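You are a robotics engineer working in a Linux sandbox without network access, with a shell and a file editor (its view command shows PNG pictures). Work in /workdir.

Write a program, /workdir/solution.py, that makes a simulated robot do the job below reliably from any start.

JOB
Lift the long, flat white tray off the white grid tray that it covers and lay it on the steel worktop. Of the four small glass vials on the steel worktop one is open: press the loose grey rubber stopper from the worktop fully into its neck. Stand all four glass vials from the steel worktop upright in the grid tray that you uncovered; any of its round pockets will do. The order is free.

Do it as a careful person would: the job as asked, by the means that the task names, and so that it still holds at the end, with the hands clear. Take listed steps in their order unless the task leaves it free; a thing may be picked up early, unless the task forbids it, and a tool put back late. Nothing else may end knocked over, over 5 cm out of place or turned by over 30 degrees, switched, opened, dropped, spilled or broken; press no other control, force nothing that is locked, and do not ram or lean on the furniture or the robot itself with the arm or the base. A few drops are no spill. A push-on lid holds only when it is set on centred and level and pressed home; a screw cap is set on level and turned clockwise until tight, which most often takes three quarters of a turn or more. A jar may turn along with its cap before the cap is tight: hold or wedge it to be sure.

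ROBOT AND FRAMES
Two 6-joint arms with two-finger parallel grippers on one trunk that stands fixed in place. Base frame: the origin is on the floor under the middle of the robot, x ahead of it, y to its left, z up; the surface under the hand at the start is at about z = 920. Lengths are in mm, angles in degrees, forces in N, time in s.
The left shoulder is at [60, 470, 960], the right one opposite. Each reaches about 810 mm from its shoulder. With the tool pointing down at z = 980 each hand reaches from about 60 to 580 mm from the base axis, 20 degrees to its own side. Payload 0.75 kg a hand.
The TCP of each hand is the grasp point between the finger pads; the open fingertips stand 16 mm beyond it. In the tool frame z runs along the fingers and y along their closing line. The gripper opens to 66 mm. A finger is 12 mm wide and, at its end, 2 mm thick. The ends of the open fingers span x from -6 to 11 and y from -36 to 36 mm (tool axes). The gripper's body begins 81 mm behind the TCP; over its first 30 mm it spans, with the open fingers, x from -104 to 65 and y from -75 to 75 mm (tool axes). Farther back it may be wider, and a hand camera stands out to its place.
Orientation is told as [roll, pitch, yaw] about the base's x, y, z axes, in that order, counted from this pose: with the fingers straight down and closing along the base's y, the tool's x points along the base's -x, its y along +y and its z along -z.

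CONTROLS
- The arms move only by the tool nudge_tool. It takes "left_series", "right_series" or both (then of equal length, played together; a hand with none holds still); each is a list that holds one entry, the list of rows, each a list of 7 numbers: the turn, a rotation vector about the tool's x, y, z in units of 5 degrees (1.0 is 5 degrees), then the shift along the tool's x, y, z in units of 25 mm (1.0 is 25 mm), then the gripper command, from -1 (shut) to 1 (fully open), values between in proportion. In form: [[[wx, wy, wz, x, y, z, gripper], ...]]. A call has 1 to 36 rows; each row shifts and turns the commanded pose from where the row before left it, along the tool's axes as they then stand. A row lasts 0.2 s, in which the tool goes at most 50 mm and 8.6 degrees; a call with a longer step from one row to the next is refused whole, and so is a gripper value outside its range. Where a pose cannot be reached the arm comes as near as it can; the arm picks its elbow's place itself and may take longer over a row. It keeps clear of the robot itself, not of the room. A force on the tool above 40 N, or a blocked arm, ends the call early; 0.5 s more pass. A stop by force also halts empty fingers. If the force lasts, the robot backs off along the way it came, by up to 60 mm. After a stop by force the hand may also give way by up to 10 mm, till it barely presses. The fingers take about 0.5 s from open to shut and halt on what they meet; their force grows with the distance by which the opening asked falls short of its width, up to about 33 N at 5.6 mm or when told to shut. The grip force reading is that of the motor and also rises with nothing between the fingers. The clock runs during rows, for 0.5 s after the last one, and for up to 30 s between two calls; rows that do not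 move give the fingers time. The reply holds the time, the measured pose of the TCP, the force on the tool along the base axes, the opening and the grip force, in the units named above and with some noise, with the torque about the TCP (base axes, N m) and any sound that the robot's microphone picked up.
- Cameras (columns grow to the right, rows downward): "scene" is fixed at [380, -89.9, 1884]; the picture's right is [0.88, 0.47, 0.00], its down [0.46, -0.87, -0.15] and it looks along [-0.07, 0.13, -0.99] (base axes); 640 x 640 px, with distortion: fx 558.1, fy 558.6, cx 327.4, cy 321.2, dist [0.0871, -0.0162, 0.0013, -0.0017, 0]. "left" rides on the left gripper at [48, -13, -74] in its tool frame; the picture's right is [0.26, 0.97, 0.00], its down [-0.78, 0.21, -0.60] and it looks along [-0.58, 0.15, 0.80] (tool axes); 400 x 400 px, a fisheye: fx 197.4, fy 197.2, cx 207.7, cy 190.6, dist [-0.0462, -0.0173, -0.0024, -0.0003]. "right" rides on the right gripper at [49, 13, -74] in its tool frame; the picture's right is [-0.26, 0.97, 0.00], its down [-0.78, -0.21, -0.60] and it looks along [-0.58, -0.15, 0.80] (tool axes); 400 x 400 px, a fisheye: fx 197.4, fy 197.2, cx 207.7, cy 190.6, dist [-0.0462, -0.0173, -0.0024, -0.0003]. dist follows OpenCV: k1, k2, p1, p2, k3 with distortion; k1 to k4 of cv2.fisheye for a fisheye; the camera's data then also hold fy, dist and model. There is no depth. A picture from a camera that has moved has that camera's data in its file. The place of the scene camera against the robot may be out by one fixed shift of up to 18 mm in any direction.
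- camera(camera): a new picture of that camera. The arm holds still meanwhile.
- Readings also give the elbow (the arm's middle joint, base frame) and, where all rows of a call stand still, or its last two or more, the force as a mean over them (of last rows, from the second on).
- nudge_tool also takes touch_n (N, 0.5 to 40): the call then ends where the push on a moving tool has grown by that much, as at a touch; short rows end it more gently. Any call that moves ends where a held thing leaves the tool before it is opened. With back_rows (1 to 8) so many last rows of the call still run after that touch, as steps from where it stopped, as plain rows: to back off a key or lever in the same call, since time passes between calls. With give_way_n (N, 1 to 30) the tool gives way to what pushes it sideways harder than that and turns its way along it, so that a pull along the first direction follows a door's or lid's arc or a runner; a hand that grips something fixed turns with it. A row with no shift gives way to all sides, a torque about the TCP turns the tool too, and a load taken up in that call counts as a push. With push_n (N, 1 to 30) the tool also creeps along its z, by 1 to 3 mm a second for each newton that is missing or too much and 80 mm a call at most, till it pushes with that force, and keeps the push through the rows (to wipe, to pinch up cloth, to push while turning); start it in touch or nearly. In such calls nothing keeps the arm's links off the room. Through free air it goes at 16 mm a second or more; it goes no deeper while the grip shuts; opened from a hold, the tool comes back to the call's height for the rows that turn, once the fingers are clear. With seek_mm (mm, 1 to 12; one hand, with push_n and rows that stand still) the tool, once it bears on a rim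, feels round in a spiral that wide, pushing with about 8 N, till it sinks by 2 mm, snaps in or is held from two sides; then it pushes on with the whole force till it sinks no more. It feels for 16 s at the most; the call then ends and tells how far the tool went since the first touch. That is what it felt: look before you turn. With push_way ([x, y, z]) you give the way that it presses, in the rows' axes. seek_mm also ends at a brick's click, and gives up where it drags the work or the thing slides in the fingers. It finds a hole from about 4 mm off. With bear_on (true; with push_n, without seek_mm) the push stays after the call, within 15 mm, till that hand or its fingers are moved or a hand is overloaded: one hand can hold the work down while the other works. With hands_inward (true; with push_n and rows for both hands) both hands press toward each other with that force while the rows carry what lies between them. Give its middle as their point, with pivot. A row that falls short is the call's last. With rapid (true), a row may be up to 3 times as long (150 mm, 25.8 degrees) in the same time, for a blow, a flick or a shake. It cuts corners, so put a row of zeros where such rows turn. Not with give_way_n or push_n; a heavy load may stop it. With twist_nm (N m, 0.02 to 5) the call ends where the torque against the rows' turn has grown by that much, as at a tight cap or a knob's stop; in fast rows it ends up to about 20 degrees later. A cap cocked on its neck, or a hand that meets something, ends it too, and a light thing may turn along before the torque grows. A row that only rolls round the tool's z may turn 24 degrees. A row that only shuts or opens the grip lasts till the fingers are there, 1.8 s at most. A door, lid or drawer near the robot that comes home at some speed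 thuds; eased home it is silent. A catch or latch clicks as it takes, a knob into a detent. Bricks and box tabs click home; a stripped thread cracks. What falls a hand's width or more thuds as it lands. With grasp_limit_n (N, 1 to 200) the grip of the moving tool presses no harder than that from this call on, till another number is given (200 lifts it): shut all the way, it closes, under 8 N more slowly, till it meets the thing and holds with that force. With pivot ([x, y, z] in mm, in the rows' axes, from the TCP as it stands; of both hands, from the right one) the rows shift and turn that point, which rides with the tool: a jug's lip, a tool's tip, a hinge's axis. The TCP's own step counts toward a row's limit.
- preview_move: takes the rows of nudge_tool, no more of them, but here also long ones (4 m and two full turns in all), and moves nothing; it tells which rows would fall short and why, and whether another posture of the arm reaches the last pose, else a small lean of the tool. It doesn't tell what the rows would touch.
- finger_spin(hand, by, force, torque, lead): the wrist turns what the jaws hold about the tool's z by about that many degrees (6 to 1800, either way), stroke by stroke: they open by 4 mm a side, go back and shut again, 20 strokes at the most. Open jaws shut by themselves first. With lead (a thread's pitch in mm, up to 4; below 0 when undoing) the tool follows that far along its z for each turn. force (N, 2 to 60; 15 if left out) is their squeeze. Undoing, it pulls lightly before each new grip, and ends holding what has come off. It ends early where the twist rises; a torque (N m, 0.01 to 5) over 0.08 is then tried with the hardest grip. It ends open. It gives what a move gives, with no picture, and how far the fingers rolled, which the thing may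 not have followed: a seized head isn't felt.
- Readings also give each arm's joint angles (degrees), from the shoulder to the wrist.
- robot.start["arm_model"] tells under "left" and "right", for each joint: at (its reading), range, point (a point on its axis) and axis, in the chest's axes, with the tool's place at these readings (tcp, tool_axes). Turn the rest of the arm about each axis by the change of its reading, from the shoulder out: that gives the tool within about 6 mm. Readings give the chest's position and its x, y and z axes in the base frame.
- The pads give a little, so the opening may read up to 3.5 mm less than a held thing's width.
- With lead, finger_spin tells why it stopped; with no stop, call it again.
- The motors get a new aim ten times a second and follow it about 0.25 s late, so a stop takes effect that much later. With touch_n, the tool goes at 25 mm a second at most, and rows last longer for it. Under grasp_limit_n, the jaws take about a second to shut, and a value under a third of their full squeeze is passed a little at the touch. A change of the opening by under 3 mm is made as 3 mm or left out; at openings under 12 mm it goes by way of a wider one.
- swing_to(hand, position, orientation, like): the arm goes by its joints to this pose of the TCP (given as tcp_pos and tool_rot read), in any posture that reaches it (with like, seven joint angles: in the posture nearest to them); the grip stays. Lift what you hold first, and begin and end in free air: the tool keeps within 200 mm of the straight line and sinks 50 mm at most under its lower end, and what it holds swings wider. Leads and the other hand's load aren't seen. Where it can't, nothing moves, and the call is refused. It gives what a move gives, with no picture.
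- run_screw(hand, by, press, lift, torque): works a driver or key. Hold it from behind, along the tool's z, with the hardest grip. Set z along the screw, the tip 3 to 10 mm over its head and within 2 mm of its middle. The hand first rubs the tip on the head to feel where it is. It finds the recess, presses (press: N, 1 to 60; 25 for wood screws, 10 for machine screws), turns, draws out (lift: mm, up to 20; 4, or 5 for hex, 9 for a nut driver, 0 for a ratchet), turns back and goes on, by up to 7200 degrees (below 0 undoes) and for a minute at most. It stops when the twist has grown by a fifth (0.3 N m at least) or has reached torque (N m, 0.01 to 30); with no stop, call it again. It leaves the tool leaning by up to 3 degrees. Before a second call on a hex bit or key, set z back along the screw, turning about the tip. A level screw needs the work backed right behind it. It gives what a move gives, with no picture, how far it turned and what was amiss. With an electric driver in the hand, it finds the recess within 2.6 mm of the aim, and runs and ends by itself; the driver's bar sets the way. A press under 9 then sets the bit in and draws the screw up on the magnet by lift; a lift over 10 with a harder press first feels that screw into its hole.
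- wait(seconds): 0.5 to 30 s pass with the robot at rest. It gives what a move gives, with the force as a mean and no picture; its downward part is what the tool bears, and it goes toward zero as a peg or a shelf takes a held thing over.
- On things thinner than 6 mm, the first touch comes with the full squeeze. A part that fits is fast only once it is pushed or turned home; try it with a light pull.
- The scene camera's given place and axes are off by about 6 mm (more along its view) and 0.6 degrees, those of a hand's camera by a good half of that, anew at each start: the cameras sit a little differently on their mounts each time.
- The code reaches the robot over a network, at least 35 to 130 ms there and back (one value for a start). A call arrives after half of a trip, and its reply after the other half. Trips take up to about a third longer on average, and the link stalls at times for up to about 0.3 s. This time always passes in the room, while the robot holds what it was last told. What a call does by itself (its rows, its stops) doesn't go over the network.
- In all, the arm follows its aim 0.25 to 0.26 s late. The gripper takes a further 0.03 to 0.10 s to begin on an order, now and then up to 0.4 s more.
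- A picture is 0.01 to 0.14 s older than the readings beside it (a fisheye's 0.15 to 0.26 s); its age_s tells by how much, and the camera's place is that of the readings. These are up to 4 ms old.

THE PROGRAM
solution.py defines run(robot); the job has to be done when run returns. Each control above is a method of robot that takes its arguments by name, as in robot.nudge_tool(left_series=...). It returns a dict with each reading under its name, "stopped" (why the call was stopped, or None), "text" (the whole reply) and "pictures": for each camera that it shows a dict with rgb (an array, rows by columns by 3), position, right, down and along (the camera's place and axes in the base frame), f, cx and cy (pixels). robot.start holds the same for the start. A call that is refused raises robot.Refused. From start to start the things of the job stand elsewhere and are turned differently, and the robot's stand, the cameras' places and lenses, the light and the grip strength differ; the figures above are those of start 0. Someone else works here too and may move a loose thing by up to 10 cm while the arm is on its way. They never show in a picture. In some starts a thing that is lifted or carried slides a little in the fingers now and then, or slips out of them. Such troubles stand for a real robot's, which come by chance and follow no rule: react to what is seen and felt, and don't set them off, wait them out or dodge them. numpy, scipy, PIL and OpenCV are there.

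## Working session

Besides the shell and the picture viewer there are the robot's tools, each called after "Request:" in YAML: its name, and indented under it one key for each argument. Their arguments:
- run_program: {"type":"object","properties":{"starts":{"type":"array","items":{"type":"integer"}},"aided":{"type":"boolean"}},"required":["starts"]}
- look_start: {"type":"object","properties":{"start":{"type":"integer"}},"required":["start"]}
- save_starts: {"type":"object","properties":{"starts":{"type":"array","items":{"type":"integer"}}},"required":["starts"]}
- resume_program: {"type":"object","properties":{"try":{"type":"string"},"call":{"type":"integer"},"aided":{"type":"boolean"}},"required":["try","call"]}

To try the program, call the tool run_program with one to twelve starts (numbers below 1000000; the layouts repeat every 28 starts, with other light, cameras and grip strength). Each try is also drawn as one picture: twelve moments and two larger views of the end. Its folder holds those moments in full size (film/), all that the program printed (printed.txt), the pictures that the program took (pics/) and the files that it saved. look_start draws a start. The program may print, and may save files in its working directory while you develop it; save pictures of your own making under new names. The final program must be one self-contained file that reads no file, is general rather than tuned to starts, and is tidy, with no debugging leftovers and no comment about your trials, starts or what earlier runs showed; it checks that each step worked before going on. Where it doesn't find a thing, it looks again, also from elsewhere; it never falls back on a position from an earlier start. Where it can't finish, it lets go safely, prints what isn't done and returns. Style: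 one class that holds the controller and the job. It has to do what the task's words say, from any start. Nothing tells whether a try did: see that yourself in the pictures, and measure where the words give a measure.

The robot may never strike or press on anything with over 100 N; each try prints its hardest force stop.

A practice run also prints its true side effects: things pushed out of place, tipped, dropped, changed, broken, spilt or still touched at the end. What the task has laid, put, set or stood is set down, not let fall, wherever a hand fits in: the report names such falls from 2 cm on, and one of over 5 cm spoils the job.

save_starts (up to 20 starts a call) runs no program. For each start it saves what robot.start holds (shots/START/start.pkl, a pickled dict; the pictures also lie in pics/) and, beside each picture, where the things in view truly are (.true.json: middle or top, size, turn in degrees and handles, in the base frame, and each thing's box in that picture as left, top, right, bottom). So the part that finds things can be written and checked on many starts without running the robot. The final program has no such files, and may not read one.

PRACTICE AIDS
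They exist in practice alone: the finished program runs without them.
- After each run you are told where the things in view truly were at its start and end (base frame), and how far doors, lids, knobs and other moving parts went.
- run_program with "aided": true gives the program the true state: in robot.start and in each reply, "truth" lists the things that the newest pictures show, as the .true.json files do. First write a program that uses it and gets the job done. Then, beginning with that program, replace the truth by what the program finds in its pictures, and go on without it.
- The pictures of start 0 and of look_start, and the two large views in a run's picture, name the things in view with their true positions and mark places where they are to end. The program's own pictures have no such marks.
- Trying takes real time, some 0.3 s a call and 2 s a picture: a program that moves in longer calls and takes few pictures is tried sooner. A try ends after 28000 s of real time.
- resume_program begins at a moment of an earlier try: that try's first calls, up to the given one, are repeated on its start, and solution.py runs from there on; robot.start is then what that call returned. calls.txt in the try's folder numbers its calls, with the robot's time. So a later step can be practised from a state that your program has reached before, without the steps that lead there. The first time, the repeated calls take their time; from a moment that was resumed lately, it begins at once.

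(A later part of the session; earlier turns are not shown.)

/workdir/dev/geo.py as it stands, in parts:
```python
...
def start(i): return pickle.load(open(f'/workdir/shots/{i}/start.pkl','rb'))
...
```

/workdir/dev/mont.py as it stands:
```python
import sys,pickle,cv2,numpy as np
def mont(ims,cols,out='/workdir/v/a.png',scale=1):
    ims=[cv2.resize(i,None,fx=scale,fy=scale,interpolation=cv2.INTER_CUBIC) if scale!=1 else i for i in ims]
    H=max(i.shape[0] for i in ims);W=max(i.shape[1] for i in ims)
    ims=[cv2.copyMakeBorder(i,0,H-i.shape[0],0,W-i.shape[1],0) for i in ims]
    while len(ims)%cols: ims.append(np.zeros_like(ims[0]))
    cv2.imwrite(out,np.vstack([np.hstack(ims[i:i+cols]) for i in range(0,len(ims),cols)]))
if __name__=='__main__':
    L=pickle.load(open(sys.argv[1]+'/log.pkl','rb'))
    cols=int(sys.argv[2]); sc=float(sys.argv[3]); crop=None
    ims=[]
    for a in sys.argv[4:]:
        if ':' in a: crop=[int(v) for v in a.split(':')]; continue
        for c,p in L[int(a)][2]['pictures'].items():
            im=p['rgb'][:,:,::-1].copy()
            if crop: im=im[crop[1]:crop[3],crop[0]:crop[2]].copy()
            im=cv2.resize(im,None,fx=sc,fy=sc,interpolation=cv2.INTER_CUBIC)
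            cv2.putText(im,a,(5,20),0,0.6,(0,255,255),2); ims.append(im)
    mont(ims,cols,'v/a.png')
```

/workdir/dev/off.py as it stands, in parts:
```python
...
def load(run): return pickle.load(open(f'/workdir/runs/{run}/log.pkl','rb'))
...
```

```bash
cd /workdir && cat src/40_plan.py
```

```text
    # ---------------------------------------------------------------- planning

    def hand_points(self, opening):
        """Points all over the fingers, the camera and the front of the gripper's body."""
        depths = np.linspace(FINGER[0, 0], FINGER[-1, 0], 10)
        sections = np.transpose([np.interp(-depths, -FINGER[:, 0], column) for column in FINGER.T])
        fingers = [self.finger_corners(sections, opening, side).reshape(-1, 3) for side in (-1, 1)]
        body = [[x, y, -81] for x in np.linspace(-104, 65, 7) for y in np.linspace(-75, 75, 7)]
        return np.vstack([*fingers, body, [[x, y, -71] for x in (38, 65) for y in (-26, 0, 26)]])

    def clearance(self, points, but=None):
        """The least distance of these points from all but one thing; height above a flat top counts double."""
        z = points[..., 2]
        gaps = [2 * (z - self.worktop), np.maximum(self.outside(self.grid, GRID_HALF, points), 2 * (z - self.grid[2, 3]))]
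        if self.tray is not None and but is not self.tray:
            gaps.append(np.maximum(self.outside(self.tray, TRAY_HALF, points), z - self.tray[2, 3] - TRAY_HEIGHT))
        for thing in self.things:
            if thing is not but:
                beside = np.linalg.norm(points[..., :2] - thing.foot[:2], axis=-1) - VIAL_RADIUS
                gaps.append(np.maximum(beside, z - thing.foot[2] - HEIGHT[thing.kind]))
        return np.min(gaps, axis=(0, -1))

    @staticmethod
    def leading_tip(lean):
        """The point between the fingertips that a thing is best taken at: lower the more they lean."""
        return FINGERTIPS + [0.07 * lean, 0, 0]

    def postures(self, arm, point, lean, points, but):
        """Ways to bring the fingertips to a point, best first: (cost, pose) each."""
        found = []
        for swing in np.arange(-90, 91, 15) * (1.0 if lean <= 10 else 0.6):
            pose = self.tool_pose(point, self.bearing(arm, point) + swing, lean, self.leading_tip(lean))
            stretch = np.linalg.norm(self.apply(pose, WRIST_CENTRE) - arm.points[SHOULDER])
            if stretch < ARM_LENGTH:
                room = self.clearance(self.apply(pose, points), but)
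                if room > 2.5:
                    cost = 0.1 * abs(swing) + 0.5 * max(0, stretch - 570) + 0.3 * max(0, 14 - room) ** 2
                    found.append((cost, pose))
        return sorted(found, key=lambda entry: entry[0])

    def pocket_floor(self, pocket, grid=None):
        return self.apply(self.grid if grid is None else grid, POCKETS[pocket] - POCKET_DEPTH * UP)

    def carry_height(self, thing, start, end):
        """The least height at which a vial's foot passes clear of everything on a straight way."""
        way = np.linspace(start, end, 30)
        for height in self.grid[2, 3] + np.array([12, 33]):
            way[:, 2] = height
            others = [other for other in self.things if other is not thing
                      and other.foot[2] + HEIGHT[other.kind] > height - 8]
            if all(np.linalg.norm(way[:, :2] - other.foot[:2], axis=1).min() > 44 for other in others):
                return height
        return self.grid[2, 3] + 45

    def plan_stowing(self, vial):
        """The arm, the grasp and the pocket that suit this vial best."""
        taken = self.pocket_floor(self.used_pockets)
        points, plans = self.hand_points(AROUND[vial.kind]), []
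        for arm in self.arms.values():
            for lean in range(0, 56, 5):
                grasps = self.postures(arm, vial.foot + GRIP[vial.kind] * UP, lean, points, vial)
                if not grasps or (plans and lean > min(plan.cost for plan in plans)):
                    continue
                for pocket in range(len(POCKETS)):
                    floor = self.pocket_floor(pocket)
                    nearest = min([np.linalg.norm((floor - foot)[:2]) for foot in taken], default=np.inf)
                    places = self.postures(arm, floor + GRIP[vial.kind] * UP, lean, points, vial) if nearest > 20 else []
                    if places:
                        height = self.carry_height(vial, vial.foot, floor)
                        cost = (lean + grasps[0][0] + places[0][0] + 0.3 * max(0, 60 - nearest)
                                + 0.5 * (height - self.grid[2, 3] - 12) + 0.02 * np.linalg.norm(floor - vial.foot))
                        plans.append(SimpleNamespace(cost=cost, arm=arm, grasp=grasps[0][1], place=places[0][1],
                                                     pocket=pocket, height=height))
        return self.cheapest(plans)

    def plan_stoppering(self, stopper, vial):
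        """The arm and the poses that suit taking the stopper to the vial's mouth best."""
        points, plans = self.hand_points(AROUND[STOPPER]), []
        for arm in self.arms.values():
            for lean in range(0, 56, 5):
                grasps = self.postures(arm, stopper.foot + GRIP[STOPPER] * UP, lean, points, stopper)
                places = self.postures(arm, vial.foot + VIAL_HEIGHT * UP, lean, points, vial)
                if grasps and places:
                    plans.append(SimpleNamespace(cost=lean + grasps[0][0] + places[0][0], arm=arm,
                                                 grasp=grasps[0][1], place=places[0][1]))
        return self.cheapest(plans)

    def plan_visit(self, thing, point):
        """The arm and the pose that suit bringing the empty fingertips to a point on a thing best."""
        points = self.hand_points(AROUND[thing.kind])
        return self.cheapest([SimpleNamespace(cost=lean + cost, arm=arm, lean=lean, grasp=pose, place=pose)
                              for arm in self.arms.values() for lean in range(0, 56, 5)
                              for cost, pose in self.postures(arm, point, lean, points, thing)])

    def cheapest(self, plans):
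        """The best of these plans whose poses are all in reach, or None."""
        for plan in sorted(plans, key=lambda plan: plan.cost):
            poses = plan.grasp, plan.place, *getattr(plan, "way", ())
            if all(self.solve(plan.arm, pose) is not None for pose in poses):
                return plan
        return None

    def tray_pinches(self):
        """Poses, in the tray's frame, that pinch the middle of a long wall with the inner finger upright."""
        for side in (-1, 1):
            point = np.array([side * (TRAY_HALF[0] - TRAY_WALL / 2 - 2), 0, GRIP[TRAY]])
            for heading in (-90, 90):
                for lean in range(0, 41, 10):
                    pinch = self.tool_pose(point, heading, lean, FINGERTIPS)
                    yield lean, self.nudged(pinch, np.array([0, 0, 0, 0, side * FINGER_TAPER, 0]), point)

    def rate_spot(self, view, spot):
        """The cost of laying the tray at this spot, and the height for its way there."""
        points = self.apply(spot, self.lattice(np.zeros(3), TRAY_HALF + 25, 3))
        footprint = self.project(view, points)
        clutter = ((self.sample(view.edges, footprint) > 0.85) & (self.outside(self.tray, TRAY_HALF, points) > 20)).mean()
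        unseen = 1 - self.sample(view.clear, footprint).mean()
        way = [self.between(self.tray, spot, share) for share in np.linspace(0, 1, 15)]
        room, passes = np.inf, True
        for thing in self.things:
            gaps = [self.outside(pose, TRAY_HALF, thing.foot) for pose in way]
            room = min(room, gaps[-1])
            passes &= thing.kind == STOPPER or min(gaps) > min(25, gaps[0] - 1)
        cost = (3000 * clutter + 100 * unseen + 0.02 * np.linalg.norm((spot - self.tray)[:2, 3])
                + 0.5 * max(0, 110 - room) + 60 * (not passes))
        return cost if room > 35 else np.inf, self.grid[2, 3] + (15 if passes else 40)

    def plan_uncovering(self, view):
        """The arm, the pinch on the tray, a bare part of the worktop for it, and the way there."""
        plans, points = [], self.hand_points(AROUND[TRAY])
        points = points[points[:, 2] < 0]
        pinches = [(0.5 * lean + max(0, 10 - self.clearance(self.apply(self.tray @ pinch, points), self.tray)) ** 2, pinch)
                   for lean, pinch in self.tray_pinches()]
        for along in np.r_[-460:-319:20, 320:461:20]:
            for across in (-70, -35, 0, 35):
                spot = self.grid @ self.pose([across, along, -GRID_HEIGHT], np.eye(3))
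                cost, height = self.rate_spot(view, spot)
                level = self.turn(np.arctan2(self.tray[1, 0], self.tray[0, 0]) * UP)
                way = self.pose([*self.tray[:2, 3], height], level), self.pose([*spot[:2, 3], height], spot[:3, :3])
                plans += [SimpleNamespace(cost=cost + more, arm=arm, spot=spot, grasp=self.tray @ pinch,
                                          place=spot @ pinch, way=[pose @ pinch for pose in way])
                          for arm in self.arms.values() for more, pinch in pinches if cost < np.inf]
        return self.cheapest(plans)
```

```bash
cd /workdir && cat src/50_job.py
```

```text
    # ---------------------------------------------------------------- getting ready

    def locate_grid(self):
        """Find the grid from above. As long as it stands where it stood, that corrects the camera."""
        view, reaches = self.look(), (3, 2, 1.5, 1.5)
        seen = self.fit_grid(view, self.grid, reaches)
        if seen is None:
            middle = self.pose([*WORK_CENTRE, GRID_TOP], np.eye(3))
            seen = self.fit_grid(view, self.spot_grid(view, middle, WORK_HALF, [0], np.arange(-88, 90, 4)), reaches)
        if seen is None:
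            raise Setback("the grid tray was not found")
        sight = seen[:3, 3] - view.pose[:3, 3]
        centre = seen[:3, 3] + sight / sight[2] * ((GRID_TOP if self.grid is None else self.grid[2, 3]) - seen[2, 3])
        level = self.pose(centre, self.turn(self.turn_vector(seen[:3, :3])[2] * UP))
        if self.grid is None:
            self.grid = level
        elif (np.array(self.gap(self.grid, level)) > (3, 1)).any():
            print("GRID MOVED", np.array(self.gap(self.grid, level)))  # dbg
            self.move_grid(level)
        correction = self.grid @ np.linalg.inv(seen)
        self.scene_correction, view.pose = correction @ self.scene_correction, correction @ view.pose
        return view

    def move_grid(self, pose):
        """Take note that the grid has been shifted, with the vials in it."""
        for arm in self.arms.values():
            arm.sightings = [(angles, np.linalg.inv(pose) @ self.grid @ camera) for angles, camera in arm.sightings]
        self.grid = pose
        for vial in self.stowed():
            vial.foot = self.pocket_floor(vial.pocket)

    def calibrate_camera(self, arm):
        """Look at the fingers against the bright worktop, at a few openings."""
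        towards = self.grid[:3, 3] - arm.points[SHOULDER]
        spot = arm.points[SHOULDER] + towards * min(0.7, 460 / np.linalg.norm(towards))
        spot[2] = TRAVEL_HEIGHT + 30
        self.travel(arm, self.solve(arm, self.tool_pose(spot, self.bearing(arm, spot), 0, FINGERTIPS)))
        views = []
        for opening in (66, 50, 36):
            self.grip(arm, opening)
            views.append(self.look(arm))
        if not self.calibrate_mount(arm, views):
            raise Setback(f"the {arm.hand} camera did not find its fingers")

    def calibrate_arm(self, arm):
        """Look at the grid from several sides, and fit the arm and its camera to what is seen."""
        if arm.mount_by_fingers is arm.camera:
            self.calibrate_camera(arm)
        for swing, lean, distance in VIEWPOINTS:
            if self.peer(arm, self.grid[:3, 3], swing, lean, (15, 0, distance)):
                self.sight_grid(self.look(arm))
        if not self.calibrated(arm):
            raise Setback(f"the {arm.hand} camera did not find the grid tray")

    @staticmethod
    def calibrated(arm):
        return len(arm.sightings) >= 3

    def peer(self, arm, point, swing, lean, local):
        """Bring the open hand to where this point lies at its `local`; False if it can't reach."""
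        for more in range(lean, 56, 5):
            angles = self.solve(arm, self.tool_pose(point, self.bearing(arm, point) + swing, more, local))
            if angles is not None:
                arm.opening = FULL_OPENING
                self.travel(arm, angles)
                return True
        return False

    def sight_grid(self, view):
        """Fit the grid in a hand's picture and add that to the calibration; False if it isn't seen."""
        arm = view.arm
        span = 15 if self.calibrated(arm) else 30 if arm.sightings else 70
        seen = self.fit_grid(view, self.spot_grid(view, self.grid, (span, span), np.arange(-6, 7, 3), np.arange(-8, 9, 2)))
        if seen is not None:
            arm.sightings.append((view.angles, np.linalg.inv(seen) @ view.pose))
            before = self.grid
            self.calibrate()
            self.follow_grid(self.grid @ np.linalg.inv(before))
        return seen is not None

    def follow_grid(self, change):
        """Move what was measured against the grid along with a better estimate of its pose."""
        self.scene_correction = change @ self.scene_correction
        self.tray = None if self.tray is None else change @ self.tray
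        for thing in self.things:
            thing.foot = self.apply(change, thing.foot)

    def survey(self):
        """With the hands drawn back, see from above how the job stands and where everything is."""
        self.park()
        view = self.locate_grid()
        self.locate_tray(view)
        if not self.covered():
            self.check_pockets(view)
        self.things = self.stowed()
        self.find_things(view, WORK_CENTRE, WORK_HALF)
        print("survey", *[f"{t.kind[:9]} {t.foot[0]:.0f},{t.foot[1]:.0f} {t.score:.2f};" for t in self.things if t.pocket is None])  # dbg
        return view

    def locate_tray(self, view):
        """Find the tray near where it was; on the worktop it may lie beyond the picture's edge."""
        near = self.grid if self.tray is None else self.tray
        if self.sample(view.clear, self.project(view, self.apply(near, self.tray_outline()))).mean() < 0.25:
            return
        for span, turns in ((20, 3), (120, 15), (200, 45)):
            tray, score = self.find_tray(view, near, span, turns)
            print("tray", tray[:3, 3], round(score, 2), (view.pockets > 0.5).sum())  # dbg
            if score > (0.6 if span < 100 else 0.45):
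                self.tray = tray
                return
        raise Setback("the white tray was not found")

    def covered(self):
        return self.tray is None or self.tray[2, 3] > self.worktop + 5

    def check_pockets(self, view):
        """Forget the vials that don't show in their pockets, and a stopper that doesn't show on its vial."""
        floors = self.pocket_floor(np.arange(len(POCKETS)))
        disc = np.vstack([self.arc(radius, 40, 2 * radius) for radius in (3, 6, 8, 10, 12)]).mean(axis=1)
        shades = np.log((self.sample(view.gray, self.project(view, floors[:, None] + disc)) + 1) / view.white)
        if self.empty_pockets is None:
            self.empty_pockets = shades
        change = np.percentile(np.abs(shades - self.empty_pockets), 75, axis=1)
        print("filled", np.array([change[v.pocket] for v in self.stowed()]), np.sort(change)[-1 - len(self.stowed())].round(2))  # dbg
        for vial in self.stowed():
            if change[vial.pocket] < 0.14:
                print("LOST", vial.kind)  # dbg
                self.things = [thing for thing in self.things if thing is not vial]
        if self.stoppered:
            feet = self.lattice(self.stoppered.foot, 2, 1).reshape(-1, 3)
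            top = min(np.percentile(self.shades(view, view.gray, foot, 6.5, HEIGHT[CLOSED], 16), 90) for foot in feet)
            print("capped", round(top / view.white, 2))  # dbg
            if top > 0.5 * view.white:
                self.stoppered.kind, self.stoppered, self.snapped = OPEN, None, False

    def search(self, kinds):
        """Go over the worktop with the hands' cameras until a thing of these kinds is seen."""
        for along in (-200, 200, -380, 380):
            spot = np.r_[self.grid[:2, 3] + [0, along], self.worktop]
            arm = min(self.arms.values(), key=lambda arm: np.linalg.norm(spot - arm.points[SHOULDER]))
            self.park()
            if not self.calibrated(arm):
                self.calibrate_arm(arm)
            if self.peer(arm, spot, 0, 0, self.apply(arm.mount, [0, 0, 260])):
                self.find_things(self.look(arm), spot, (180, 130))
                if self.loose(kinds):
                    return self.park()
        raise Setback(f"no loose {' or '.join(kinds)} was found")

    def loose(self, kinds):
        return [thing for thing in self.things if thing.pocket is None and thing.kind in kinds]

    def stowed(self):
        return [thing for thing in self.things if thing.pocket is not None]

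    # ---------------------------------------------------------------- handling

    def hover(self, arm, pose, height):
        """Go to where lowering the fingertips by `height` gives this pose."""
        angles = self.solve(arm, pose)
        if angles is None:
            raise Setback("a pose is out of reach")
        goal = self.at_height(arm, angles, FINGERTIPS, self.apply(pose, FINGERTIPS)[2] + height)
        now, then = self.where(arm), self.forward(arm, goal)[0]
        if arm.load or np.linalg.norm((now - then)[:2, 3]) < 25:
            self.carry(arm, then, 22 if arm.load else 12)
        else:
            self.travel(arm, goal)

    def set_down(self, arm, local, target, tolerance=0.5):
        self.line_up(arm, local, target, tolerance)
        return self.go_to_height(arm, local, target[2])

    def remeasure(self, arm, thing, views, span):
        """Take a thing's place from one more close look at it."""
        views.append(self.look(arm))
        foot, score = self.measure(views, thing.kind, np.r_[thing.foot[:2], self.worktop], span)
        print("measured", thing.kind, foot - thing.foot, round(score, 2))  # dbg
        if score < 0.42:
            self.mistaken.append(thing)
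            raise Setback(f"the {thing.kind} is not where it was")
        thing.foot = foot

    def take(self, arm, thing, grasp):
        """Grip a vial or the stopper; the fingers go by close looks at it."""
        arm.opening, planned, views = AROUND[thing.kind], thing.foot, []
        for above, span in ((45, 12), (14, 4)):
            self.hover(arm, self.shifted(grasp, thing.foot - planned), HEIGHT[thing.kind] - GRIP[thing.kind] + above)
            self.remeasure(arm, thing, views, span)
        grasp = self.shifted(grasp, thing.foot - planned)
        if self.set_down(arm, FINGERTIPS, self.apply(grasp, FINGERTIPS)) > 3:
            raise Setback(f"the fingers did not get round the {thing.kind}")
        self.remeasure(arm, thing, views, 2.4)
        self.close_on(arm, thing.kind, thing.foot, grasp)
        arm.load.foot[1] = 0

    def close_on(self, arm, kind, foot, grasp):
        self.grip(arm, *np.linspace(AROUND[kind], SQUEEZE[kind], 6)[1:])
        into_hand = np.linalg.inv(self.where(arm))
        arm.load = SimpleNamespace(kind=kind, grasp=grasp, foot=self.apply(into_hand, foot), axis=into_hand[:3, 2])
        print("width", self.width(arm), arm.load.foot)  # dbg
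        self.check_hold(arm)
        self.look(arm)  # dbg

    def holds(self, arm):
        return arm.load is not None and 1.8 < self.width(arm) - SQUEEZE[arm.load.kind] < 15

    def check_hold(self, arm):
        if not self.holds(arm):
            raise Setback(f"the {arm.load.kind} is not in the fingers")

    def ferry(self, arm, place, height):
        """Carry the load, with its foot at this height, to where lowering it gives the pose `place`."""
        self.go_to_height(arm, arm.load.foot, height, 2)
        self.check_hold(arm)
        self.look(arm)  # dbg
        self.hover(arm, place, height - self.apply(place, arm.load.foot)[2])
        self.check_hold(arm)

    def insert(self, arm, mouth, depth):
        """Lower the load's foot into a hole. Where it lands on the rim, try nearer and farther."""
        ahead = self.where(arm)[:3, 0] * [-1, -1, 0]
        for shift in (0, -2.4, 2.4, -4.8, 4.8):
            self.go_to_height(arm, arm.load.foot, mouth[2] + 8, 2)
            self.check_hold(arm)
            self.line_up(arm, arm.load.foot, mouth + shift * ahead / np.linalg.norm(ahead))
            above = self.go_to_height(arm, arm.load.foot, mouth[2] - depth, wary=20)
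            print("insert", shift, round(depth, 1), round(above, 1), self.apply(self.where(arm), arm.load.foot) - mouth)  # dbg
            self.look(arm)  # dbg
            self.check_hold(arm)
            if above < depth / 2:
                return
            arm.load.foot -= max(0, above - depth) * self.where(arm)[2, :3]
        raise Setback(f"the {arm.load.kind} did not go in")

    def ease_off(self, arm):
        """Lift the fingertips off what they bear on, so that they don't drag it along as they open."""
        self.go_to_height(arm, FINGERTIPS, self.apply(self.where(arm), FINGERTIPS)[2] + 1, 0.4)

    def release(self, arm):
        """Open the fingers, gently at first, and draw them up."""
        if arm.load:
            if arm.load.kind == TRAY:
                self.tray = self.settled(self.where(arm) @ np.linalg.inv(arm.load.grasp) @ self.tray)
            self.grip(arm, *np.linspace(self.width(arm), AROUND[arm.load.kind], 4)[1:])
            arm.load = None
        if self.apply(self.where(arm), FINGERTIPS)[2] < TRAVEL_HEIGHT - 15:
            self.go_to_height(arm, FINGERTIPS, TRAVEL_HEIGHT - 15, 5)

    def let_go(self, arm):
        """After a setback: put back what the hand still holds, and get it clear."""
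        if self.holds(arm):
            self.relax(arm)
            home = self.apply(arm.load.grasp, arm.load.foot)[2]
            self.ferry(arm, arm.load.grasp, max(home + 15, self.apply(self.where(arm), arm.load.foot)[2] + 15))
            self.go_to_height(arm, arm.load.foot, home, wary=25)
        self.release(arm)

    # ---------------------------------------------------------------- the steps

    def uncover_grid(self, view):
        plan = self.plan_uncovering(view)
        if not plan:
            raise Setback("neither arm can take the white tray to a bare place")
        arm = plan.arm
        if not self.calibrated(arm):
            return self.calibrate_arm(arm)
        arm.opening = AROUND[TRAY]
        for height in (48, 26):
            self.hover(arm, plan.grasp, height)
        self.check_tray()
        if self.set_down(arm, FINGERTIPS, self.apply(plan.grasp, FINGERTIPS), 0.8) > 3.5:
            raise Setback("the fingers did not get round the white tray's wall")
        self.check_tray()
        self.close_on(arm, TRAY, self.tray[:3, 3], plan.grasp)
        miss = np.linalg.inv(plan.grasp) @ self.where(arm)
        for pose in (*plan.way, self.shifted(plan.place, 10 * UP)):
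            self.carry(arm, pose @ miss)
            self.check_hold(arm)
            self.look(arm)  # dbg
        above = self.go_to_height(arm, arm.load.foot, self.worktop - 1)
        print("tray above", above, plan.spot[:3, 3], plan.cost)  # dbg
        self.look(arm)  # dbg
        self.release(arm)

    def check_tray(self):
        seen, score = self.find_tray(self.look(), self.tray, 60, 9)
        change = np.linalg.inv(self.tray) @ seen
        print("tray check", change[:3, 3], round(score, 2))  # dbg
        if (np.abs(change[:2, 3]) > (3.5, 15)).any() or self.gap(seen, self.tray)[1] > 3:
            raise Setback("the white tray is not where it was")

    def stow_next(self):
        """Stow the first vial for which there is a free way: the open one, then the nearest."""
        vials = self.loose((OPEN, CLOSED))
        vials.sort(key=lambda vial: (vial.kind != OPEN, np.linalg.norm(vial.foot - self.grid[:3, 3])))
        for vial in vials:
            plan = self.plan_stowing(vial)
            if plan:
                return self.stow(vial, plan) if self.calibrated(plan.arm) else self.calibrate_arm(plan.arm)
            self.mistaken.append(vial)
        raise Setback("neither arm has a free way to a vial")

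    def stow(self, vial, plan):
        arm, floor = plan.arm, self.pocket_floor(plan.pocket)
        print("stow", vial.kind, vial.foot, arm.hand, plan.pocket, round(plan.cost))  # dbg
        self.take(arm, vial, plan.grasp)
        self.ferry(arm, self.shifted(plan.place, floor - self.apply(plan.place, arm.load.foot)), plan.height)
        floor = self.look_at_pocket(arm, plan.pocket)[1]
        self.insert(arm, floor + POCKET_DEPTH * UP, POCKET_DEPTH / 2)
        above = self.go_to_height(arm, arm.load.foot, floor[2])
        print("above floor", round(above, 1))  # dbg
        vial.pocket, vial.foot = plan.pocket, self.pocket_floor(plan.pocket)
        self.used_pockets.append(plan.pocket)
        self.release(arm)

    def look_at_pocket(self, arm, pocket):
        """A hand's picture, and the middle of the pocket's floor by the pockets that it shows."""
        view = self.look(arm)
        seen = self.fit_grid(view, self.grid, least=4)
        floor = self.pocket_floor(pocket, seen)
        print("pocket", floor - self.pocket_floor(pocket), (view.pockets > .5).sum())  # dbg
        if seen is None or np.linalg.norm(floor - self.pocket_floor(pocket)) > 5:
            raise Setback("the grid tray is not where it was")
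        return view, floor

    def insert_stopper(self):
        stopper, vial = self.loose([STOPPER])[0], next(vial for vial in self.stowed() if vial.kind == OPEN)
        plan = self.plan_stoppering(stopper, vial)
        if not plan:
            self.mistaken.append(stopper)
            raise Setback("neither arm has a free way to take the stopper to the vial")
        arm, lip = plan.arm, vial.foot + VIAL_HEIGHT * UP
        if not self.calibrated(arm):
            return self.calibrate_arm(arm)
        print("stopper", stopper.foot, arm.hand, round(plan.cost))  # dbg
        self.take(arm, stopper, plan.grasp)
        self.ferry(arm, self.shifted(plan.place, lip - self.apply(plan.place, arm.load.foot)), lip[2] + 24)
        view, floor = self.look_at_pocket(arm, vial.pocket)
        foot, score = self.measure([view], NECK, floor, 2)
        print("vial", foot - floor, round(score, 2))  # dbg
        self.measure_load(view)
        self.insert(arm, foot + VIAL_HEIGHT * UP, (plan.place[:3, :3] @ (FINGERTIPS - arm.load.foot))[2])
        self.ease_off(arm)
        self.release(arm)
        vial.kind, self.stoppered, self.snapped = CLOSED, vial, False

    def measure_load(self, view):
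        """Take from a picture how far ahead or back the load sits between the fingers."""
        load = view.arm.load
        feet = load.foot + np.outer(np.arange(-3, 3.1, 0.1), np.cross([0, 1, 0], load.axis))
        scores = self.rate(view, load.kind, self.apply(view.tool, feet), view.tool[:3, :3] @ load.axis)
        print("in hand", feet[scores.argmax()] - load.foot, scores.max().round(2))  # dbg
        if scores.max() > 0.35:
            load.foot = feet[scores.argmax()]

    def press_stopper(self):
        """Press with the shut fingertips until the stopper snaps home."""
        vial, top = self.stoppered, (HEIGHT[CLOSED] + PROUD) * UP
        plan = self.plan_visit(vial, vial.foot + top)
        if not plan:
            raise Setback("neither arm has a free way to press the stopper")
        arm, tip = plan.arm, FINGERTIPS + [min(4.5, 0.45 * plan.lean), 0, 0]
        if not self.calibrated(arm):
            return self.calibrate_arm(arm)
        arm.opening = AROUND[STOPPER]
        self.hover(arm, self.shifted(plan.place, vial.foot + top - self.apply(plan.place, tip)), 16)
        view, floor = self.look_at_pocket(arm, vial.pocket)
        foot, score = self.measure([view], CLOSED, floor + PROUD * UP, 2.5)
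        print("rests", foot - floor, round(score, 2))  # dbg
        self.grip(arm, 0)
        self.set_down(arm, tip, foot + (HEIGHT[CLOSED] + 1) * UP)
        outward = (foot - arm.points[SHOULDER]) * [1, 1, 0]
        way = self.forward(arm, arm.aim)[0][:3, :3].T @ (-UP - 0.12 * outward / np.linalg.norm(outward))
        for force in (22, 26, 30):
            if not self.snapped:
                self.send(arm, [arm.aim] * 6, push_n=force, push_way=way.tolist())
                print("press", force, self.snapped, self.apply(self.where(arm), tip) - foot)  # dbg
        self.relax(arm)
        self.release(arm)
        if not self.snapped:
            raise Setback("the stopper did not snap home")

    def left_to_do(self):
        parts = {"the white tray is not laid on the worktop": self.covered(),
                 f"only {len(self.stowed())} of the four vials stand in the grid": len(self.stowed()) < 4,
                 "the stopper is not pressed home": not (self.stoppered and self.snapped)}
        return [text for text, left in parts.items() if left]

    def step(self, view):
        """Do the next thing that is left."""
        can_stopper = any(vial.kind == OPEN for vial in self.stowed())
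        if self.covered():
            self.uncover_grid(view)
        elif self.stoppered and not self.snapped:
            self.press_stopper()
        elif self.loose((OPEN, CLOSED)):
            self.stow_next()
        elif can_stopper and self.loose([STOPPER]):
            self.insert_stopper()
        else:
            self.search([kind for kind in KINDS if self.missing(kind) > 0])
            self.step(view)

    def work(self):
        """Look and do the next step, over and over; after a setback, first put down what is held."""
        setbacks = 0
        for arm in self.arms.values():
            self.relax(arm)
        for round_ in range(ROUNDS + 1):
            try:
                for arm in self.arms.values():
                    self.let_go(arm)
                view = self.survey()
                if not self.left_to_do() or setbacks >= SETBACKS or round_ == ROUNDS:
                    break
                self.step(view)
            except (Setback, self.robot.Refused) as setback:
                print("Setback:", setback)
                self.look()  # dbg
                setbacks += 1
                if setbacks > SETBACKS + 1:
                    break
        for text in self.left_to_do():
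            print("Not done:", text)
```

```bash
cd /workdir && cat runs/037_start64/out.txt | cut -c1-200; cat dev/off.py; cat dev/harness.py; cat /tmp/exp_job.py; cat dev/build.sh; cat dev/mkres.py; cat dev/aided.py
```

```text
7 tray [ 437.63  154.27  948.  ] 0.82 12
7 survey stoppered 528,-45 0.87; stoppered 537,354 0.86; stoppered 369,-146 0.83; stopper 338,-45 0.75; open vial 458,-38 0.59;
32 cal left 4 [-0.   -0.14  0.06  1.27 -1.72 -0.26] [ 432.51  146.5   948.28] res 0.7 [ 2.45 -0.72 -7.44]
35 tray [ 432.51  146.5   948.28] 0.82 12
35 survey stoppered 520,-55 0.87; stoppered 534,345 0.86; stoppered 359,-154 0.83; stopper 330,-52 0.75; open vial 450,-46 0.62;
38 tray check [ 0.  0.  0.] 0.6
45 tray check [ 0.8   0.01  0.  ] 0.53
46 width 21.4 [  4.74  33.47  25.02]
63 tray above 1.9911538916228437 [ 366.06  467.26  920.28] 77.40133993774674
70 tray [ 366.5   467.66  920.28] 0.92 30
70 filled [] 0.0
70 survey stoppered 520,-55 0.87; stoppered 535,345 0.86; stoppered 359,-153 0.83; open vial 449,-45 0.83; stopper 330,-52 0.75;
95 cal right 5 [-1.28 -0.15 -0.1   2.82  0.27  2.08] [ 434.89  149.81  948.03] res 1.1 [ 1.73  3.35 -1.87]
98 tray [ 370.61  470.92  920.03] 0.94 30
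98 filled [] 0.01
98 survey stoppered 522,-51 0.87; stoppered 537,348 0.86; stoppered 362,-150 0.84; open vial 452,-42 0.82; stopper 332,-48 0.76;
98 stow open vial [451.8  -41.6  920.03] right 0 34
101 measured open vial [ 0.4  0.2  0. ] 0.36
101 Setback: the open vial is not where it was
105 tray [ 370.61  470.92  920.03] 0.94 30
105 filled [] 0.01
105 survey stoppered 522,-51 0.87; stoppered 537,348 0.86; stoppered 362,-150 0.83; stopper 332,-48 0.74; open vial 452,-42 0.67;
105 stow open vial [451.8  -41.8  920.03] right 0 34
108 measured open vial [ 0.4  0.6  0. ] 0.48
111 measured open vial [ 0.2 -0.2 -0.2] 0.31
111 Setback: the open vial is not where it was
116 tray [ 370.61  470.92  920.03] 0.94 30
116 filled [] 0.01
116 survey stoppered 522,-51 0.87; stoppered 537,348 0.86; stoppered 362,-150 0.83; stopper 332,-48 0.75; open vial 452,-42 0.52;
116 stow open vial [451.6  -41.6  920.03] right 0 34
119 measured open vial [ 0.8  0.   0. ] 0.42
119 Setback: the open vial is not where it was
123 tray [ 370.61  470.92  920.03] 0.94 30
123 filled [] 0.01
123 survey stoppered 522,-51 0.87; stoppered 537,348 0.86; stoppered 362,-150 0.84; stopper 332,-49 0.75;
123 stow stoppered vial [522.4  -51.2  920.03] right 0 36
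126 measured stoppered vial [ 1.   0.6  0. ] 0.88
129 measured stoppered vial [ 0.2 -0.2  0. ] 0.89
137 measured stoppered vial [-0.2  0.   0.4] 0.74
138 width 21.2 [14.59 -0.33 35.02]
147 pocket [-0.07 -0.27 -0.13] 8
157 insert 0 8.0 -3.3 [ -0.11   0.44 -11.27]
160 above floor 0.4
166 tray [ 370.61  470.92  920.03] 0.94 30
166 filled [ 0.94] 0.05
166 survey stoppered 537,348 0.86; stoppered 362,-150 0.84; stopper 332,-49 0.76;
166 stow stoppered vial [ 536.6   348.4   920.03] left 29 4
169 measured stoppered vial [-1.8  1.2  0. ] 0.9
172 measured stoppered vial [ 0.2  0.   0. ] 0.93
182 measured stoppered vial [ 0.   0.   0.2] 0.92
183 width 20.7 [  3.24   0.01  36.2 ]
192 pocket [-0.71  0.81  0.23] 12
201 insert 0 8.0 0.0 [ 0.5   0.24 -7.95]
207 above floor -0.1
212 tray [ 370.61  470.92  920.03] 0.94 30
212 filled [ 0.93  0.51] 0.1
212 survey stoppered 362,-150 0.83; stopper 332,-49 0.76;
212 stow stoppered vial [ 361.6  -150.2   920.03] right 12 49
215 measured stoppered vial [ 1.4  0.6  0. ] 0.86
218 measured stoppered vial [ 0.8  0.4 -0.8] 0.8
227 measured stoppered vial [-0.6 -0.2  0.6] 0.7
228 width 21.4 [ 17.81   0.15  33.02]
236 pocket [ 0.04 -0.07  0.23] 15
245 insert 0 8.0 0.3 [ 0.19  0.05 -7.65]
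252 above floor 0.4
258 tray [ 370.61  470.92  920.03] 0.94 30
258 filled [ 0.94  0.51  0.79] 0.11
258 survey stopper 332,-49 0.75;
276 Setback: no loose open vial was found
280 tray [ 370.61  470.92  920.03] 0.94 30
280 filled [ 0.93  0.51  0.78] 0.11
280 survey stopper 332,-49 0.75;
298 Setback: no loose open vial was found
302 tray [ 370.61  470.92  920.03] 0.94 30
302 filled [ 0.92  0.51  0.78] 0.11
302 survey stopper 332,-48 0.75;
320 Setback: no loose open vial was found
324 tray [ 370.61  470.92  920.03] 0.94 30
324 filled [ 0.93  0.51  0.78] 0.11
324 survey stopper 332,-48 0.75;
342 Setback: no loose open vial was found
346 tray [ 370.61  470.92  920.03] 0.94 30
346 filled [ 0.93  0.51  0.79] 0.11
346 survey stopper 332,-48 0.75;
364 Setback: no loose open vial was found
368 tray [ 370.61  470.92  920.03] 0.94 30
368 filled [ 0.93  0.51  0.79] 0.11
368 survey stopper 332,-49 0.76;
368 Not done: only 3 of the four vials stand in the grid
368 Not done: the stopper is not pressed home
import sys,os,pickle,time,json,glob,numpy as np,cv2
sys.path.insert(0,'/workdir/dev')
from mont import mont
from geo import truth,start
src=''.join(open(f).read() for f in sorted(glob.glob('/workdir/src/[0-8]*.py')))
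open('/tmp/joined.py','w').write(src)
exec(compile(src,'/tmp/joined.py','exec'))
np.set_printoptions(precision=2,suppress=True,linewidth=220,sign=' ')
class Fake:
    def __init__(s,st): s.start=st; s.cur=st
    def camera(s,camera): return s.cur
    def wait(s,seconds): return s.rd
def load(run): return pickle.load(open(f'/workdir/runs/{run}/log.pkl','rb'))
def replay(J,L,i):
    n,k,o=L[i]
    for j in range(i,-1,-1):
        if 'left_tcp_pos' in L[j][2]: J.reading=L[j][2]; break
    J.robot.cur=o; J.robot.rd=J.reading
    return J.look(J.arms.get(k['camera']))
def show(view,pix=(),sc=2,crop=None,mask=False,gamma=1.,label=None):
    im=view.picture['rgb'][:,:,::-1].copy()
    if gamma!=1: im=(255*(im/255.)**gamma).astype(np.uint8)
    if mask: im[view.clear<.5,2]=120
    x0=y0=0
    if crop is not None:
        x0,y0,x1,y1=[int(v) for v in crop]; im=cv2.copyMakeBorder(im,200,200,200,200,0)[y0+200:y1+200,x0+200:x1+200]
    im=cv2.resize(im,None,fx=sc,fy=sc,interpolation=cv2.INTER_CUBIC)
    for P,col in zip(pix,[(0,0,255),(0,255,0),(255,128,0),(0,255,255)]*9):
        for p in np.ravel(P): cv2.circle(im,(int(((p.real-x0+.5)*sc-.5)*4),int(((p.imag-y0+.5)*sc-.5)*4)),4,col,-1,shift=2)
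    if label is not None: cv2.putText(im,str(label),(3,14),0,0.5,(0,255,255),1)
    return im
def true_things(T):
    out=[]
    for t in T:
        if 'centre' not in t: continue
        if t['name']=='glass vial': out.append((OPEN,np.array(t['centre'][:2])))
        if t['name']=='stoppered vial': out.append((CLOSED,np.array(t['centre'][:2])))
        if t['name']=='rubber stopper' and t['centre'][2]<940: out.append((STOPPER,np.array(t['centre'][:2])))
    return out
def scene_job(i):
    st=start(i); J=VialJob(Fake(st)); G=np.array([t for t in truth(i) if 'grid' in t['name']][0]['centre'])+[0,0,14]
    v=J.look(); g=J.fit_grid(v,J.spot_grid(v,J.pose([450,50,GRID_TOP],np.eye(3)),(250,450),[0],[-4,0,4]),(2,1.5,1.5))
    J.grid=J.pose(G,np.eye(3)); J.scene_correction=J.grid@np.linalg.inv(g); return J,J.look()
def set_state(J,S):
    J.grid,J.tray,J.things,J.scene_correction=S['grid'],S['tray'],S['things'],S['scene']
    for h,a in J.arms.items():
        for kk,vv in S['arms'][h].items(): setattr(a,kk,vv)
def views(run,by=None):
    L=load(run); J=VialJob(Fake(L[0][2]))
    for i,(n,k,o) in enumerate(L):
        if n=='camera' and (by is None or o['by'][-1] in by):
            set_state(J,o['state']); yield i,J,replay(J,L,i),o
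def commands(L,J,hand):
    a=J.arms[hand]; cmd=None
    for i,(n,k,o) in enumerate(L):
        if 'left_tcp_pos' in o: J.reading=o
        if n=='swing_to' and k['hand']==hand:
            cmd=J.pose(k['position'],Rotation.from_euler('xyz',k['orientation'],degrees=True).as_matrix()*[-1,1,-1])
        elif n=='nudge_tool' and hand+'_series' in k:
            for r in k[hand+'_series'][0]: cmd=cmd@J.pose(np.array(r[3:6])*25,J.turn(np.radians(r[:3])*5))
        else: continue
        q=J.read_angles(a); yield i,k,o,np.degrees(q),np.degrees(J.inverse(a,cmd,q))
NAMES={'glass vial':OPEN,'stoppered vial':CLOSED,'rubber stopper':STOPPER}
def scenes(sel=lambda d:True):
    J=VialJob(Fake(start(0)))
    for d in pickle.load(open('/tmp/scenes.pkl','rb')):
        if not sel(d): continue
        J.robot.cur={'pictures':{'scene':d['pic']}}; J.scene_correction=d['corr']; J.grid=d['grid']
        tray=[t for t in d['T'] if 'white' in t['name']][0]; J.tray=J.pose(np.array(tray['centre'])-9*UP,J.turn(np.radians(tray['yaw']+90)*UP))
        d['tr']=[(NAMES[t['name']],np.r_[t['centre'][:2],920.]) for t in d['T'] if t['name'] in NAMES and t['foot_top_z'][0]<922 and t.get('tilt',0)<5]
        yield d,J,J.look()


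import pickle, time, traceback
class Logged:
    def __init__(s, robot):
        s.r = robot; s.start = robot.start; s.Refused = robot.Refused; s.log = [('start', {}, dict(robot.start))]
    def __getattr__(s, name):
        def f(**k):
            o = getattr(s.r, name)(**k); s.log.append((name, k, dict(o)))
            if o.get('stopped'): print('STOPPED', len(s.log) - 1, o['stopped'])
            return o
        return f
    def save(s): pickle.dump(s.log, open('log.pkl', 'wb'))
def state_of(J):
    import copy
    return copy.deepcopy(dict(grid=J.grid, tray=J.tray, things=J.things, scene=J.scene_correction,
        arms={h: {k: getattr(a, k) for k in ('mount', 'mount_by_fingers', 'offsets', 'slack', 'sightings', 'opening')} for h, a in J.arms.items()}))
def restore(J, S):
    J.grid, J.tray, J.things, J.scene_correction = S['grid'], S['tray'], S['things'], S['scene']
    for h, a in J.arms.items():
        for k, v in S['arms'][h].items(): setattr(a, k, v)
class Dev(VialJob):
    def look(self, arm=None):
        v = super().look(arm); log = self.robot.log
        log[-1][2]['state'] = state_of(self); log[-1][2]['by'] = [f.name for f in traceback.extract_stack()[-3:-1]]
        return v
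def run(robot):
    np.set_printoptions(precision=2, suppress=True, linewidth=220, sign=' ')
    r = Logged(robot)
    try: experiment(r)
    except Exception as e: print('CRASH',repr(e),[(f.name,f.lineno) for f in traceback.extract_tb(e.__traceback__)[-4:]])
    finally: r.save()
def experiment(robot):
    import sys,io,contextlib
    class Tee(io.StringIO):
        def write(s,t): return super().write(t if t in('\n',' ') or not s.getvalue().endswith('\n') else '%d '%(len(robot.log)-1)+t)
    buf=Tee(); buf.write('\n')
    try:
        with contextlib.redirect_stdout(buf): Aided(robot).work()
    finally:
        open('out.txt','w').write(buf.getvalue()); seen=set()
        for l in buf.getvalue().split('\n'):
            b=l.partition(' ')[2]
            if b.startswith(('Setback','STOPPED','TIPPED','Not done','LOST','GRID')) and b[:30] not in seen and 'limit at 40' not in b: seen.add(b[:30]); print(l[:100])
cd /workdir; touch /tmp/res.py; (cat src/00_head.py; echo; cat src/[1-8]*.py dev/harness.py dev/aided.py /tmp/res.py /tmp/exp.py) > solution.py; python3 -c "import solution"; python3 dev/lint.py solution.py
# usage: mkres.py run call  -> /tmp/res.py with resumed(robot, cls)
import sys,pickle,base64,zlib,numpy as np
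run,call=sys.argv[1],int(sys.argv[2])
L=pickle.load(open(f'/workdir/runs/{run}/log.pkl','rb'))
off=L[0][2].get('_offset',0)
st=dict(L[0][2].get('_first',L[0][2])); st['pictures']={c:{k:v for k,v in p.items() if k!='rgb'} for c,p in st['pictures'].items()}; st.pop('truth',None)
S=[o['state'] for n,k,o in L[:call-off+1] if 'state' in o][-1]
b=base64.b64encode(zlib.compress(pickle.dumps((st,S)))).decode()
open('/tmp/res.py','w').write(f'''
import base64,zlib
def resumed(robot,cls,relax=True):
    st,S=pickle.loads(zlib.decompress(base64.b64decode("{b}")))
    J=cls(SimpleNamespace(start=st)); J.robot=robot; restore(J,S)
    robot.log[0]=('start',{{}},dict(st,_offset={call},_first=st))
    J.reading=robot.wait(seconds=0.5)
    for a in J.arms.values():
        if relax: J.relax(a)
    return J
''')
class Aided(Dev):
    def survey(self):
        v=super().survey()
        for n,k,o in self.robot.log[::-1]:
            if n=='camera':
                for t in o.get('truth',[]):
                    if t.get('tilt',0)>=8 and ('vial' in t['name'] or 'stopper' in t['name'] or 'white' in t['name']): print('TIPPED',t['name'],t['centre'],t['tilt'])
                break
        return v
    def calibrate_arm(self,arm):
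        super().calibrate_arm(arm); r=self.calibrate()
        print('cal',arm.hand,len(arm.sightings),np.degrees(arm.offsets),self.grid[:3,3],'res',np.abs(r).max().round(1),(arm.mount-arm.camera)[:3,3])
```

```bash
cd /workdir && cat dev/ds_take.py; cat dev/case.py; cat dev/story.py; ls dev; ls runs | tail -30; ls runs/037_start64 runs/037_start64/pics | head -80
```

```text
# take sequences: three looks, the look after closing, the look over the pocket, with the true in-hand pose
exec(open('/workdir/dev/off.py').read())
import copy
out=pickle.load(open('/tmp/take.pkl','rb')) if os.path.exists('/tmp/take.pkl') else []
done={d['run'] for d in out}
for run in sys.argv[1:]:
    if run in done: continue
    cur=None
    for i,J,v,o in views(run,['remeasure','close_on','look_at_pocket']):
        by=o['by'][-1]; v.arm=copy.copy(v.arm); v.picture=dict(v.picture)
        if 'truth' not in o: break
        T=[t for t in o['truth'] if 'centre' in t]; tip=J.apply(v.tool,FINGERTIPS)
        if by=='remeasure':
            if cur is None or len(cur['looks'])==3 or i-cur['i']>25: cur=dict(run=run,looks=[],feet=[])
            th=min([t for t in J.things if t.pocket is None],key=lambda t:np.linalg.norm((t.foot-tip)[:2]))
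            cur['looks'].append(v); cur['feet'].append(th.foot.copy()); cur['kind']=th.kind; cur['i']=i
        elif cur and len(cur['looks'])==3 and by=='close_on': cur['closed']=v
        elif cur and 'closed' in cur and by=='look_at_pocket' and v.opening<24:
            seen=J.fit_grid(v,J.grid); G=[t for t in T if t['name']=='side grid tray']
            if seen is None or not G: cur=None; continue
            M=J.pose(np.array(G[0]['centre'])+[0,0,14],J.turn(np.radians(G[0]['yaw']+90)*UP))
            tool=M@np.linalg.inv(seen)@v.tool; tt=J.apply(tool,FINGERTIPS)
            t=min([t for t in T if NAMES.get(t['name'])==cur['kind']],key=lambda t:np.linalg.norm(t['centre']-tt))
            cur.update(over=v,true=J.apply(np.linalg.inv(tool),np.array(t['centre'])),tilt=t['tilt'],n=(v.pockets>.5).sum(),grid=J.grid)
            out.append(cur); cur=None
pickle.dump(out,open('/tmp/take.pkl','wb')); print(len(out))
exec(open('/workdir/dev/off.py').read())
run=sys.argv[1]; idx=[int(a) for a in sys.argv[2:]]; ims=[]
for i,J,v,o in views(run):
    if i not in idx: continue
    T=[t for t in o.get('truth',[]) if 'centre' in t]; P=[]
    if v.arm:
        tip=J.apply(v.tool,FINGERTIPS); G=[t for t in T if t['name']=='side grid tray']
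        near=sorted([t for t in T if t['name'] in NAMES],key=lambda t:np.linalg.norm(t['centre']-tip))[:2]
        print(i,o['by'][-1],'tip',tip,'w',v.opening,[(t['name'][:9],t['centre'],t['tilt']) for t in near],'grid est-true',J.grid[:2,3]-G[0]['centre'][:2] if G else None)
        P=[J.project(v,J.apply(J.grid,(POCKETS[:,None]+J.arc(14.4,0,12).mean(1))))]
    ims.append(show(v,P,sc=1.5 if v.arm else 1,label=i))
mont(ims,3 if len(ims)!=4 else 2)
import sys,pickle,numpy as np
for run in sys.argv[1:]:
    L=pickle.load(open(f'/workdir/runs/{run}/log.pkl','rb')); last={}; print('==',run)
    for i,(n,k,o) in enumerate(L):
        if 'text' in o:
            x=[l for l in o['text'].split('\n') if not l.startswith(('left','right','chest','time'))]
            if n!='camera' and i and (x or o.get('stopped')): print(i,n,x,o.get('stopped'))
        if n in('camera','start') and 'truth' in o:
            for t in o['truth']:
                if t['name'] in('side grid tray',)+(('flat white tray',) if i<70 else ()):
                    v=(t['centre'],t['yaw'],t.get('tilt'))
                    if last.get(t['name'])!=v: print(i,o.get('by'),t['name'][:9],v); last[t['name']]=v
aided.py
base.py
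build.sh
case.py
ds_add.py
ds_pocket.py
ds_scene.py
ds_shots.py
ds_take.py
geo.py
gridfit.py
harness.py
lint.py
mkres.py
mont.py
moved.py
off.py
slid.py
slides.py
story.py
sub.py
t_fill.py
t_find.py
t_shots.py
033_start11
034_start11
035_start10
035_start18
035_start19
035_start20
035_start21
035_start22
035_start23
035_start8
036_start220
036_start221
036_start222
036_start223
036_start224
036_start225
036_start226
036_start227
036_start228
036_start229
036_start230
036_start231
037_start147
037_start148
037_start35
037_start36
037_start63
037_start64
037_start91
037_start92
runs/037_start64:
calls.txt
film
film.png
log.pkl
out.txt
pics
printed.txt
solution.py

runs/037_start64/pics:
000_left.json
000_left.png
000_right.json
000_right.png
000_scene.json
000_scene.png
009_scene.json
009_scene.png
014_left.json
014_left.png
018_left.json
018_left.png
021_left.json
021_left.png
025_left.json
025_left.png
029_left.json
029_left.png
033_left.json
033_left.png
037_left.json
037_left.png
041_left.json
041_left.png
045_scene.json
045_scene.png
049_scene.json
049_scene.png
057_scene.json
057_scene.png
060_left.json
060_left.png
064_left.json
064_left.png
068_left.json
068_left.png
071_left.json
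071_left.png
081_left.json
081_left.png
087_scene.json
087_scene.png
092_right.json
092_right.png
095_right.json
095_right.png
098_right.json
098_right.png
102_right.json
102_right.png
105_right.json
105_right.png
109_right.json
109_right.png
112_right.json
112_right.png
116_right.json
116_right.png
120_scene.json
120_scene.png
123_right.json
123_right.png
125_scene.json
125_scene.png
128_scene.json
128_scene.png
131_right.json
131_right.png
135_right.json
```

```bash
cd /workdir && cat > /tmp/a.py <<'E'
exec(open('/workdir/dev/off.py').read())
rows=[]
for d in sorted(glob.glob('/workdir/shots/*')):
    st=pickle.load(open(d+'/start.pkl','rb')); r=[int(d.split('/')[-1])]
    for c in ('scene','left','right'):
        g=st['pictures'][c]['rgb'].astype(float); 
        r+= [np.median(g.mean(2)), (g.min(2)>=250).mean()*100, np.percentile(g.mean(2),90)]
    rows.append(r)
R=np.array(rows); print(len(R))
for j,n in ((2,'scene'),(5,'left'),(8,'right')):
    o=np.argsort(-R[:,j])[:8]; print(n,[(int(R[i,0]),round(R[i,j],1),round(R[i,j-1])) for i in o])
    o=np.argsort(R[:,j+1])[:5]; print(n,'dark',[(int(R[i,0]),round(R[i,j+1],1),round(R[i,j-1])) for i in o])
# close looks
import re
out=[]
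for run in sorted(os.listdir('/workdir/runs')):
    if run[:3]<'030' or not os.path.exists(f'/workdir/runs/{run}/out.txt'): continue
    s=[float(l.split()[-1]) for l in open(f'/workdir/runs/{run}/out.txt') if 'measured open' in l]
    n=[float(l.split()[-1]) for l in open(f'/workdir/runs/{run}/out.txt') if re.match(r'\d+ vial ',l)]
    print(run,s,n)
E
python3 /tmp/a.py
```

```text
68
scene [(1, np.float64(12.5), 114), (17, np.float64(9.2), 83), (122, np.float64(8.3), 70), (137, np.float64(7.1), 90), (5, np.float64(6.9), 83), (3, np.float64(6.5), 81), (129, np.float64(6.5), 85), (25, np.float64(4.6), 83)]
scene dark [(111, np.float64(175.0), 66), (110, np.float64(188.7), 70), (120, np.float64(190.7), 62), (4, np.float64(192.0), 82), (10, np.float64(194.0), 78)]
left [(119, np.float64(14.3), 94), (16, np.float64(13.7), 82), (139, np.float64(13.1), 85), (121, np.float64(12.0), 68), (122, np.float64(11.3), 70), (19, np.float64(10.6), 66), (14, np.float64(10.5), 90), (113, np.float64(10.4), 66)]
left dark [(112, np.float64(176.0), 54), (128, np.float64(193.3), 54), (134, np.float64(193.7), 58), (114, np.float64(195.3), 54), (107, np.float64(200.3), 62)]
right [(130, np.float64(16.7), 71), (5, np.float64(14.8), 82), (139, np.float64(13.8), 76), (118, np.float64(13.2), 83), (136, np.float64(12.1), 74), (111, np.float64(12.0), 67), (125, np.float64(11.6), 75), (4, np.float64(11.3), 77)]
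right dark [(7, np.float64(183.0), 48), (106, np.float64(189.3), 58), (104, np.float64(195.3), 48), (100, np.float64(202.3), 49), (27, np.float64(204.3), 48)]
030_start11 [0.61, 0.63, 0.7] [0.49, 0.63]
030_start13 [0.75, 0.81, 0.73] [0.68]
030_start15 [0.67, 0.62, 0.68] [0.46]
030_start16 [0.64, 0.66, 0.74] [0.5]
030_start17 [0.62, 0.65, 0.74] [0.58]
030_start7 [0.63, 0.67, 0.81] [0.44]
030_start8 [0.71, 0.64, 0.77] [0.55]
030_start9 [0.67, 0.67, 0.81] [0.61]
035_start10 [0.61, 0.69, 0.76] [0.49]
035_start18 [0.57, 0.64, 0.76] [0.6]
035_start19 [0.03, 0.64, 0.66, 0.73] [0.43]
035_start20 [0.68, 0.71, 0.63] [0.56]
035_start21 [0.66, 0.65, 0.75] [0.56]
035_start22 [0.66, 0.62, 0.66] [0.42]
035_start23 [0.64, 0.61, 0.75] [0.67]
035_start8 [0.71, 0.69, 0.74] [0.68]
036_start220 [0.64, 0.66, 0.79] [0.58]
036_start221 [0.6, 0.57, 0.67] [0.53]
036_start222 [0.04, 0.63, 0.61, 0.74] [0.66]
036_start223 [0.62, 0.78, 0.56] [0.72]
036_start224 [0.71, 0.71, 0.61] [0.6]
036_start225 [0.64, 0.63, 0.64] [0.34]
036_start226 [0.64, 0.73, 0.8] [0.57]
036_start227 [0.77, 0.71, 0.74] [0.54]
036_start228 [0.6, 0.69, 0.82] [0.63]
036_start229 [0.61, 0.6, 0.56] [0.6]
036_start230 [0.67, 0.66, 0.65] [0.62]
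036_start231 [0.58, 0.68, 0.79] [0.46]
037_start147 [0.59, 0.66, 0.75] [0.53]
037_start148 [0.02, 0.83, 0.62, 0.65] [0.67]
037_start35 [0.56, 0.6, 0.76] [0.38]
037_start36 [0.75, 0.81, 0.77] [0.68]
037_start63 [0.63, 0.7, 0.82] [0.48]
037_start64 [0.36, 0.48, 0.31, 0.42] []
037_start91 [0.65, 0.76, 0.78] [0.59]
037_start92 [0.61, 0.73, 0.69] [0.7]
```

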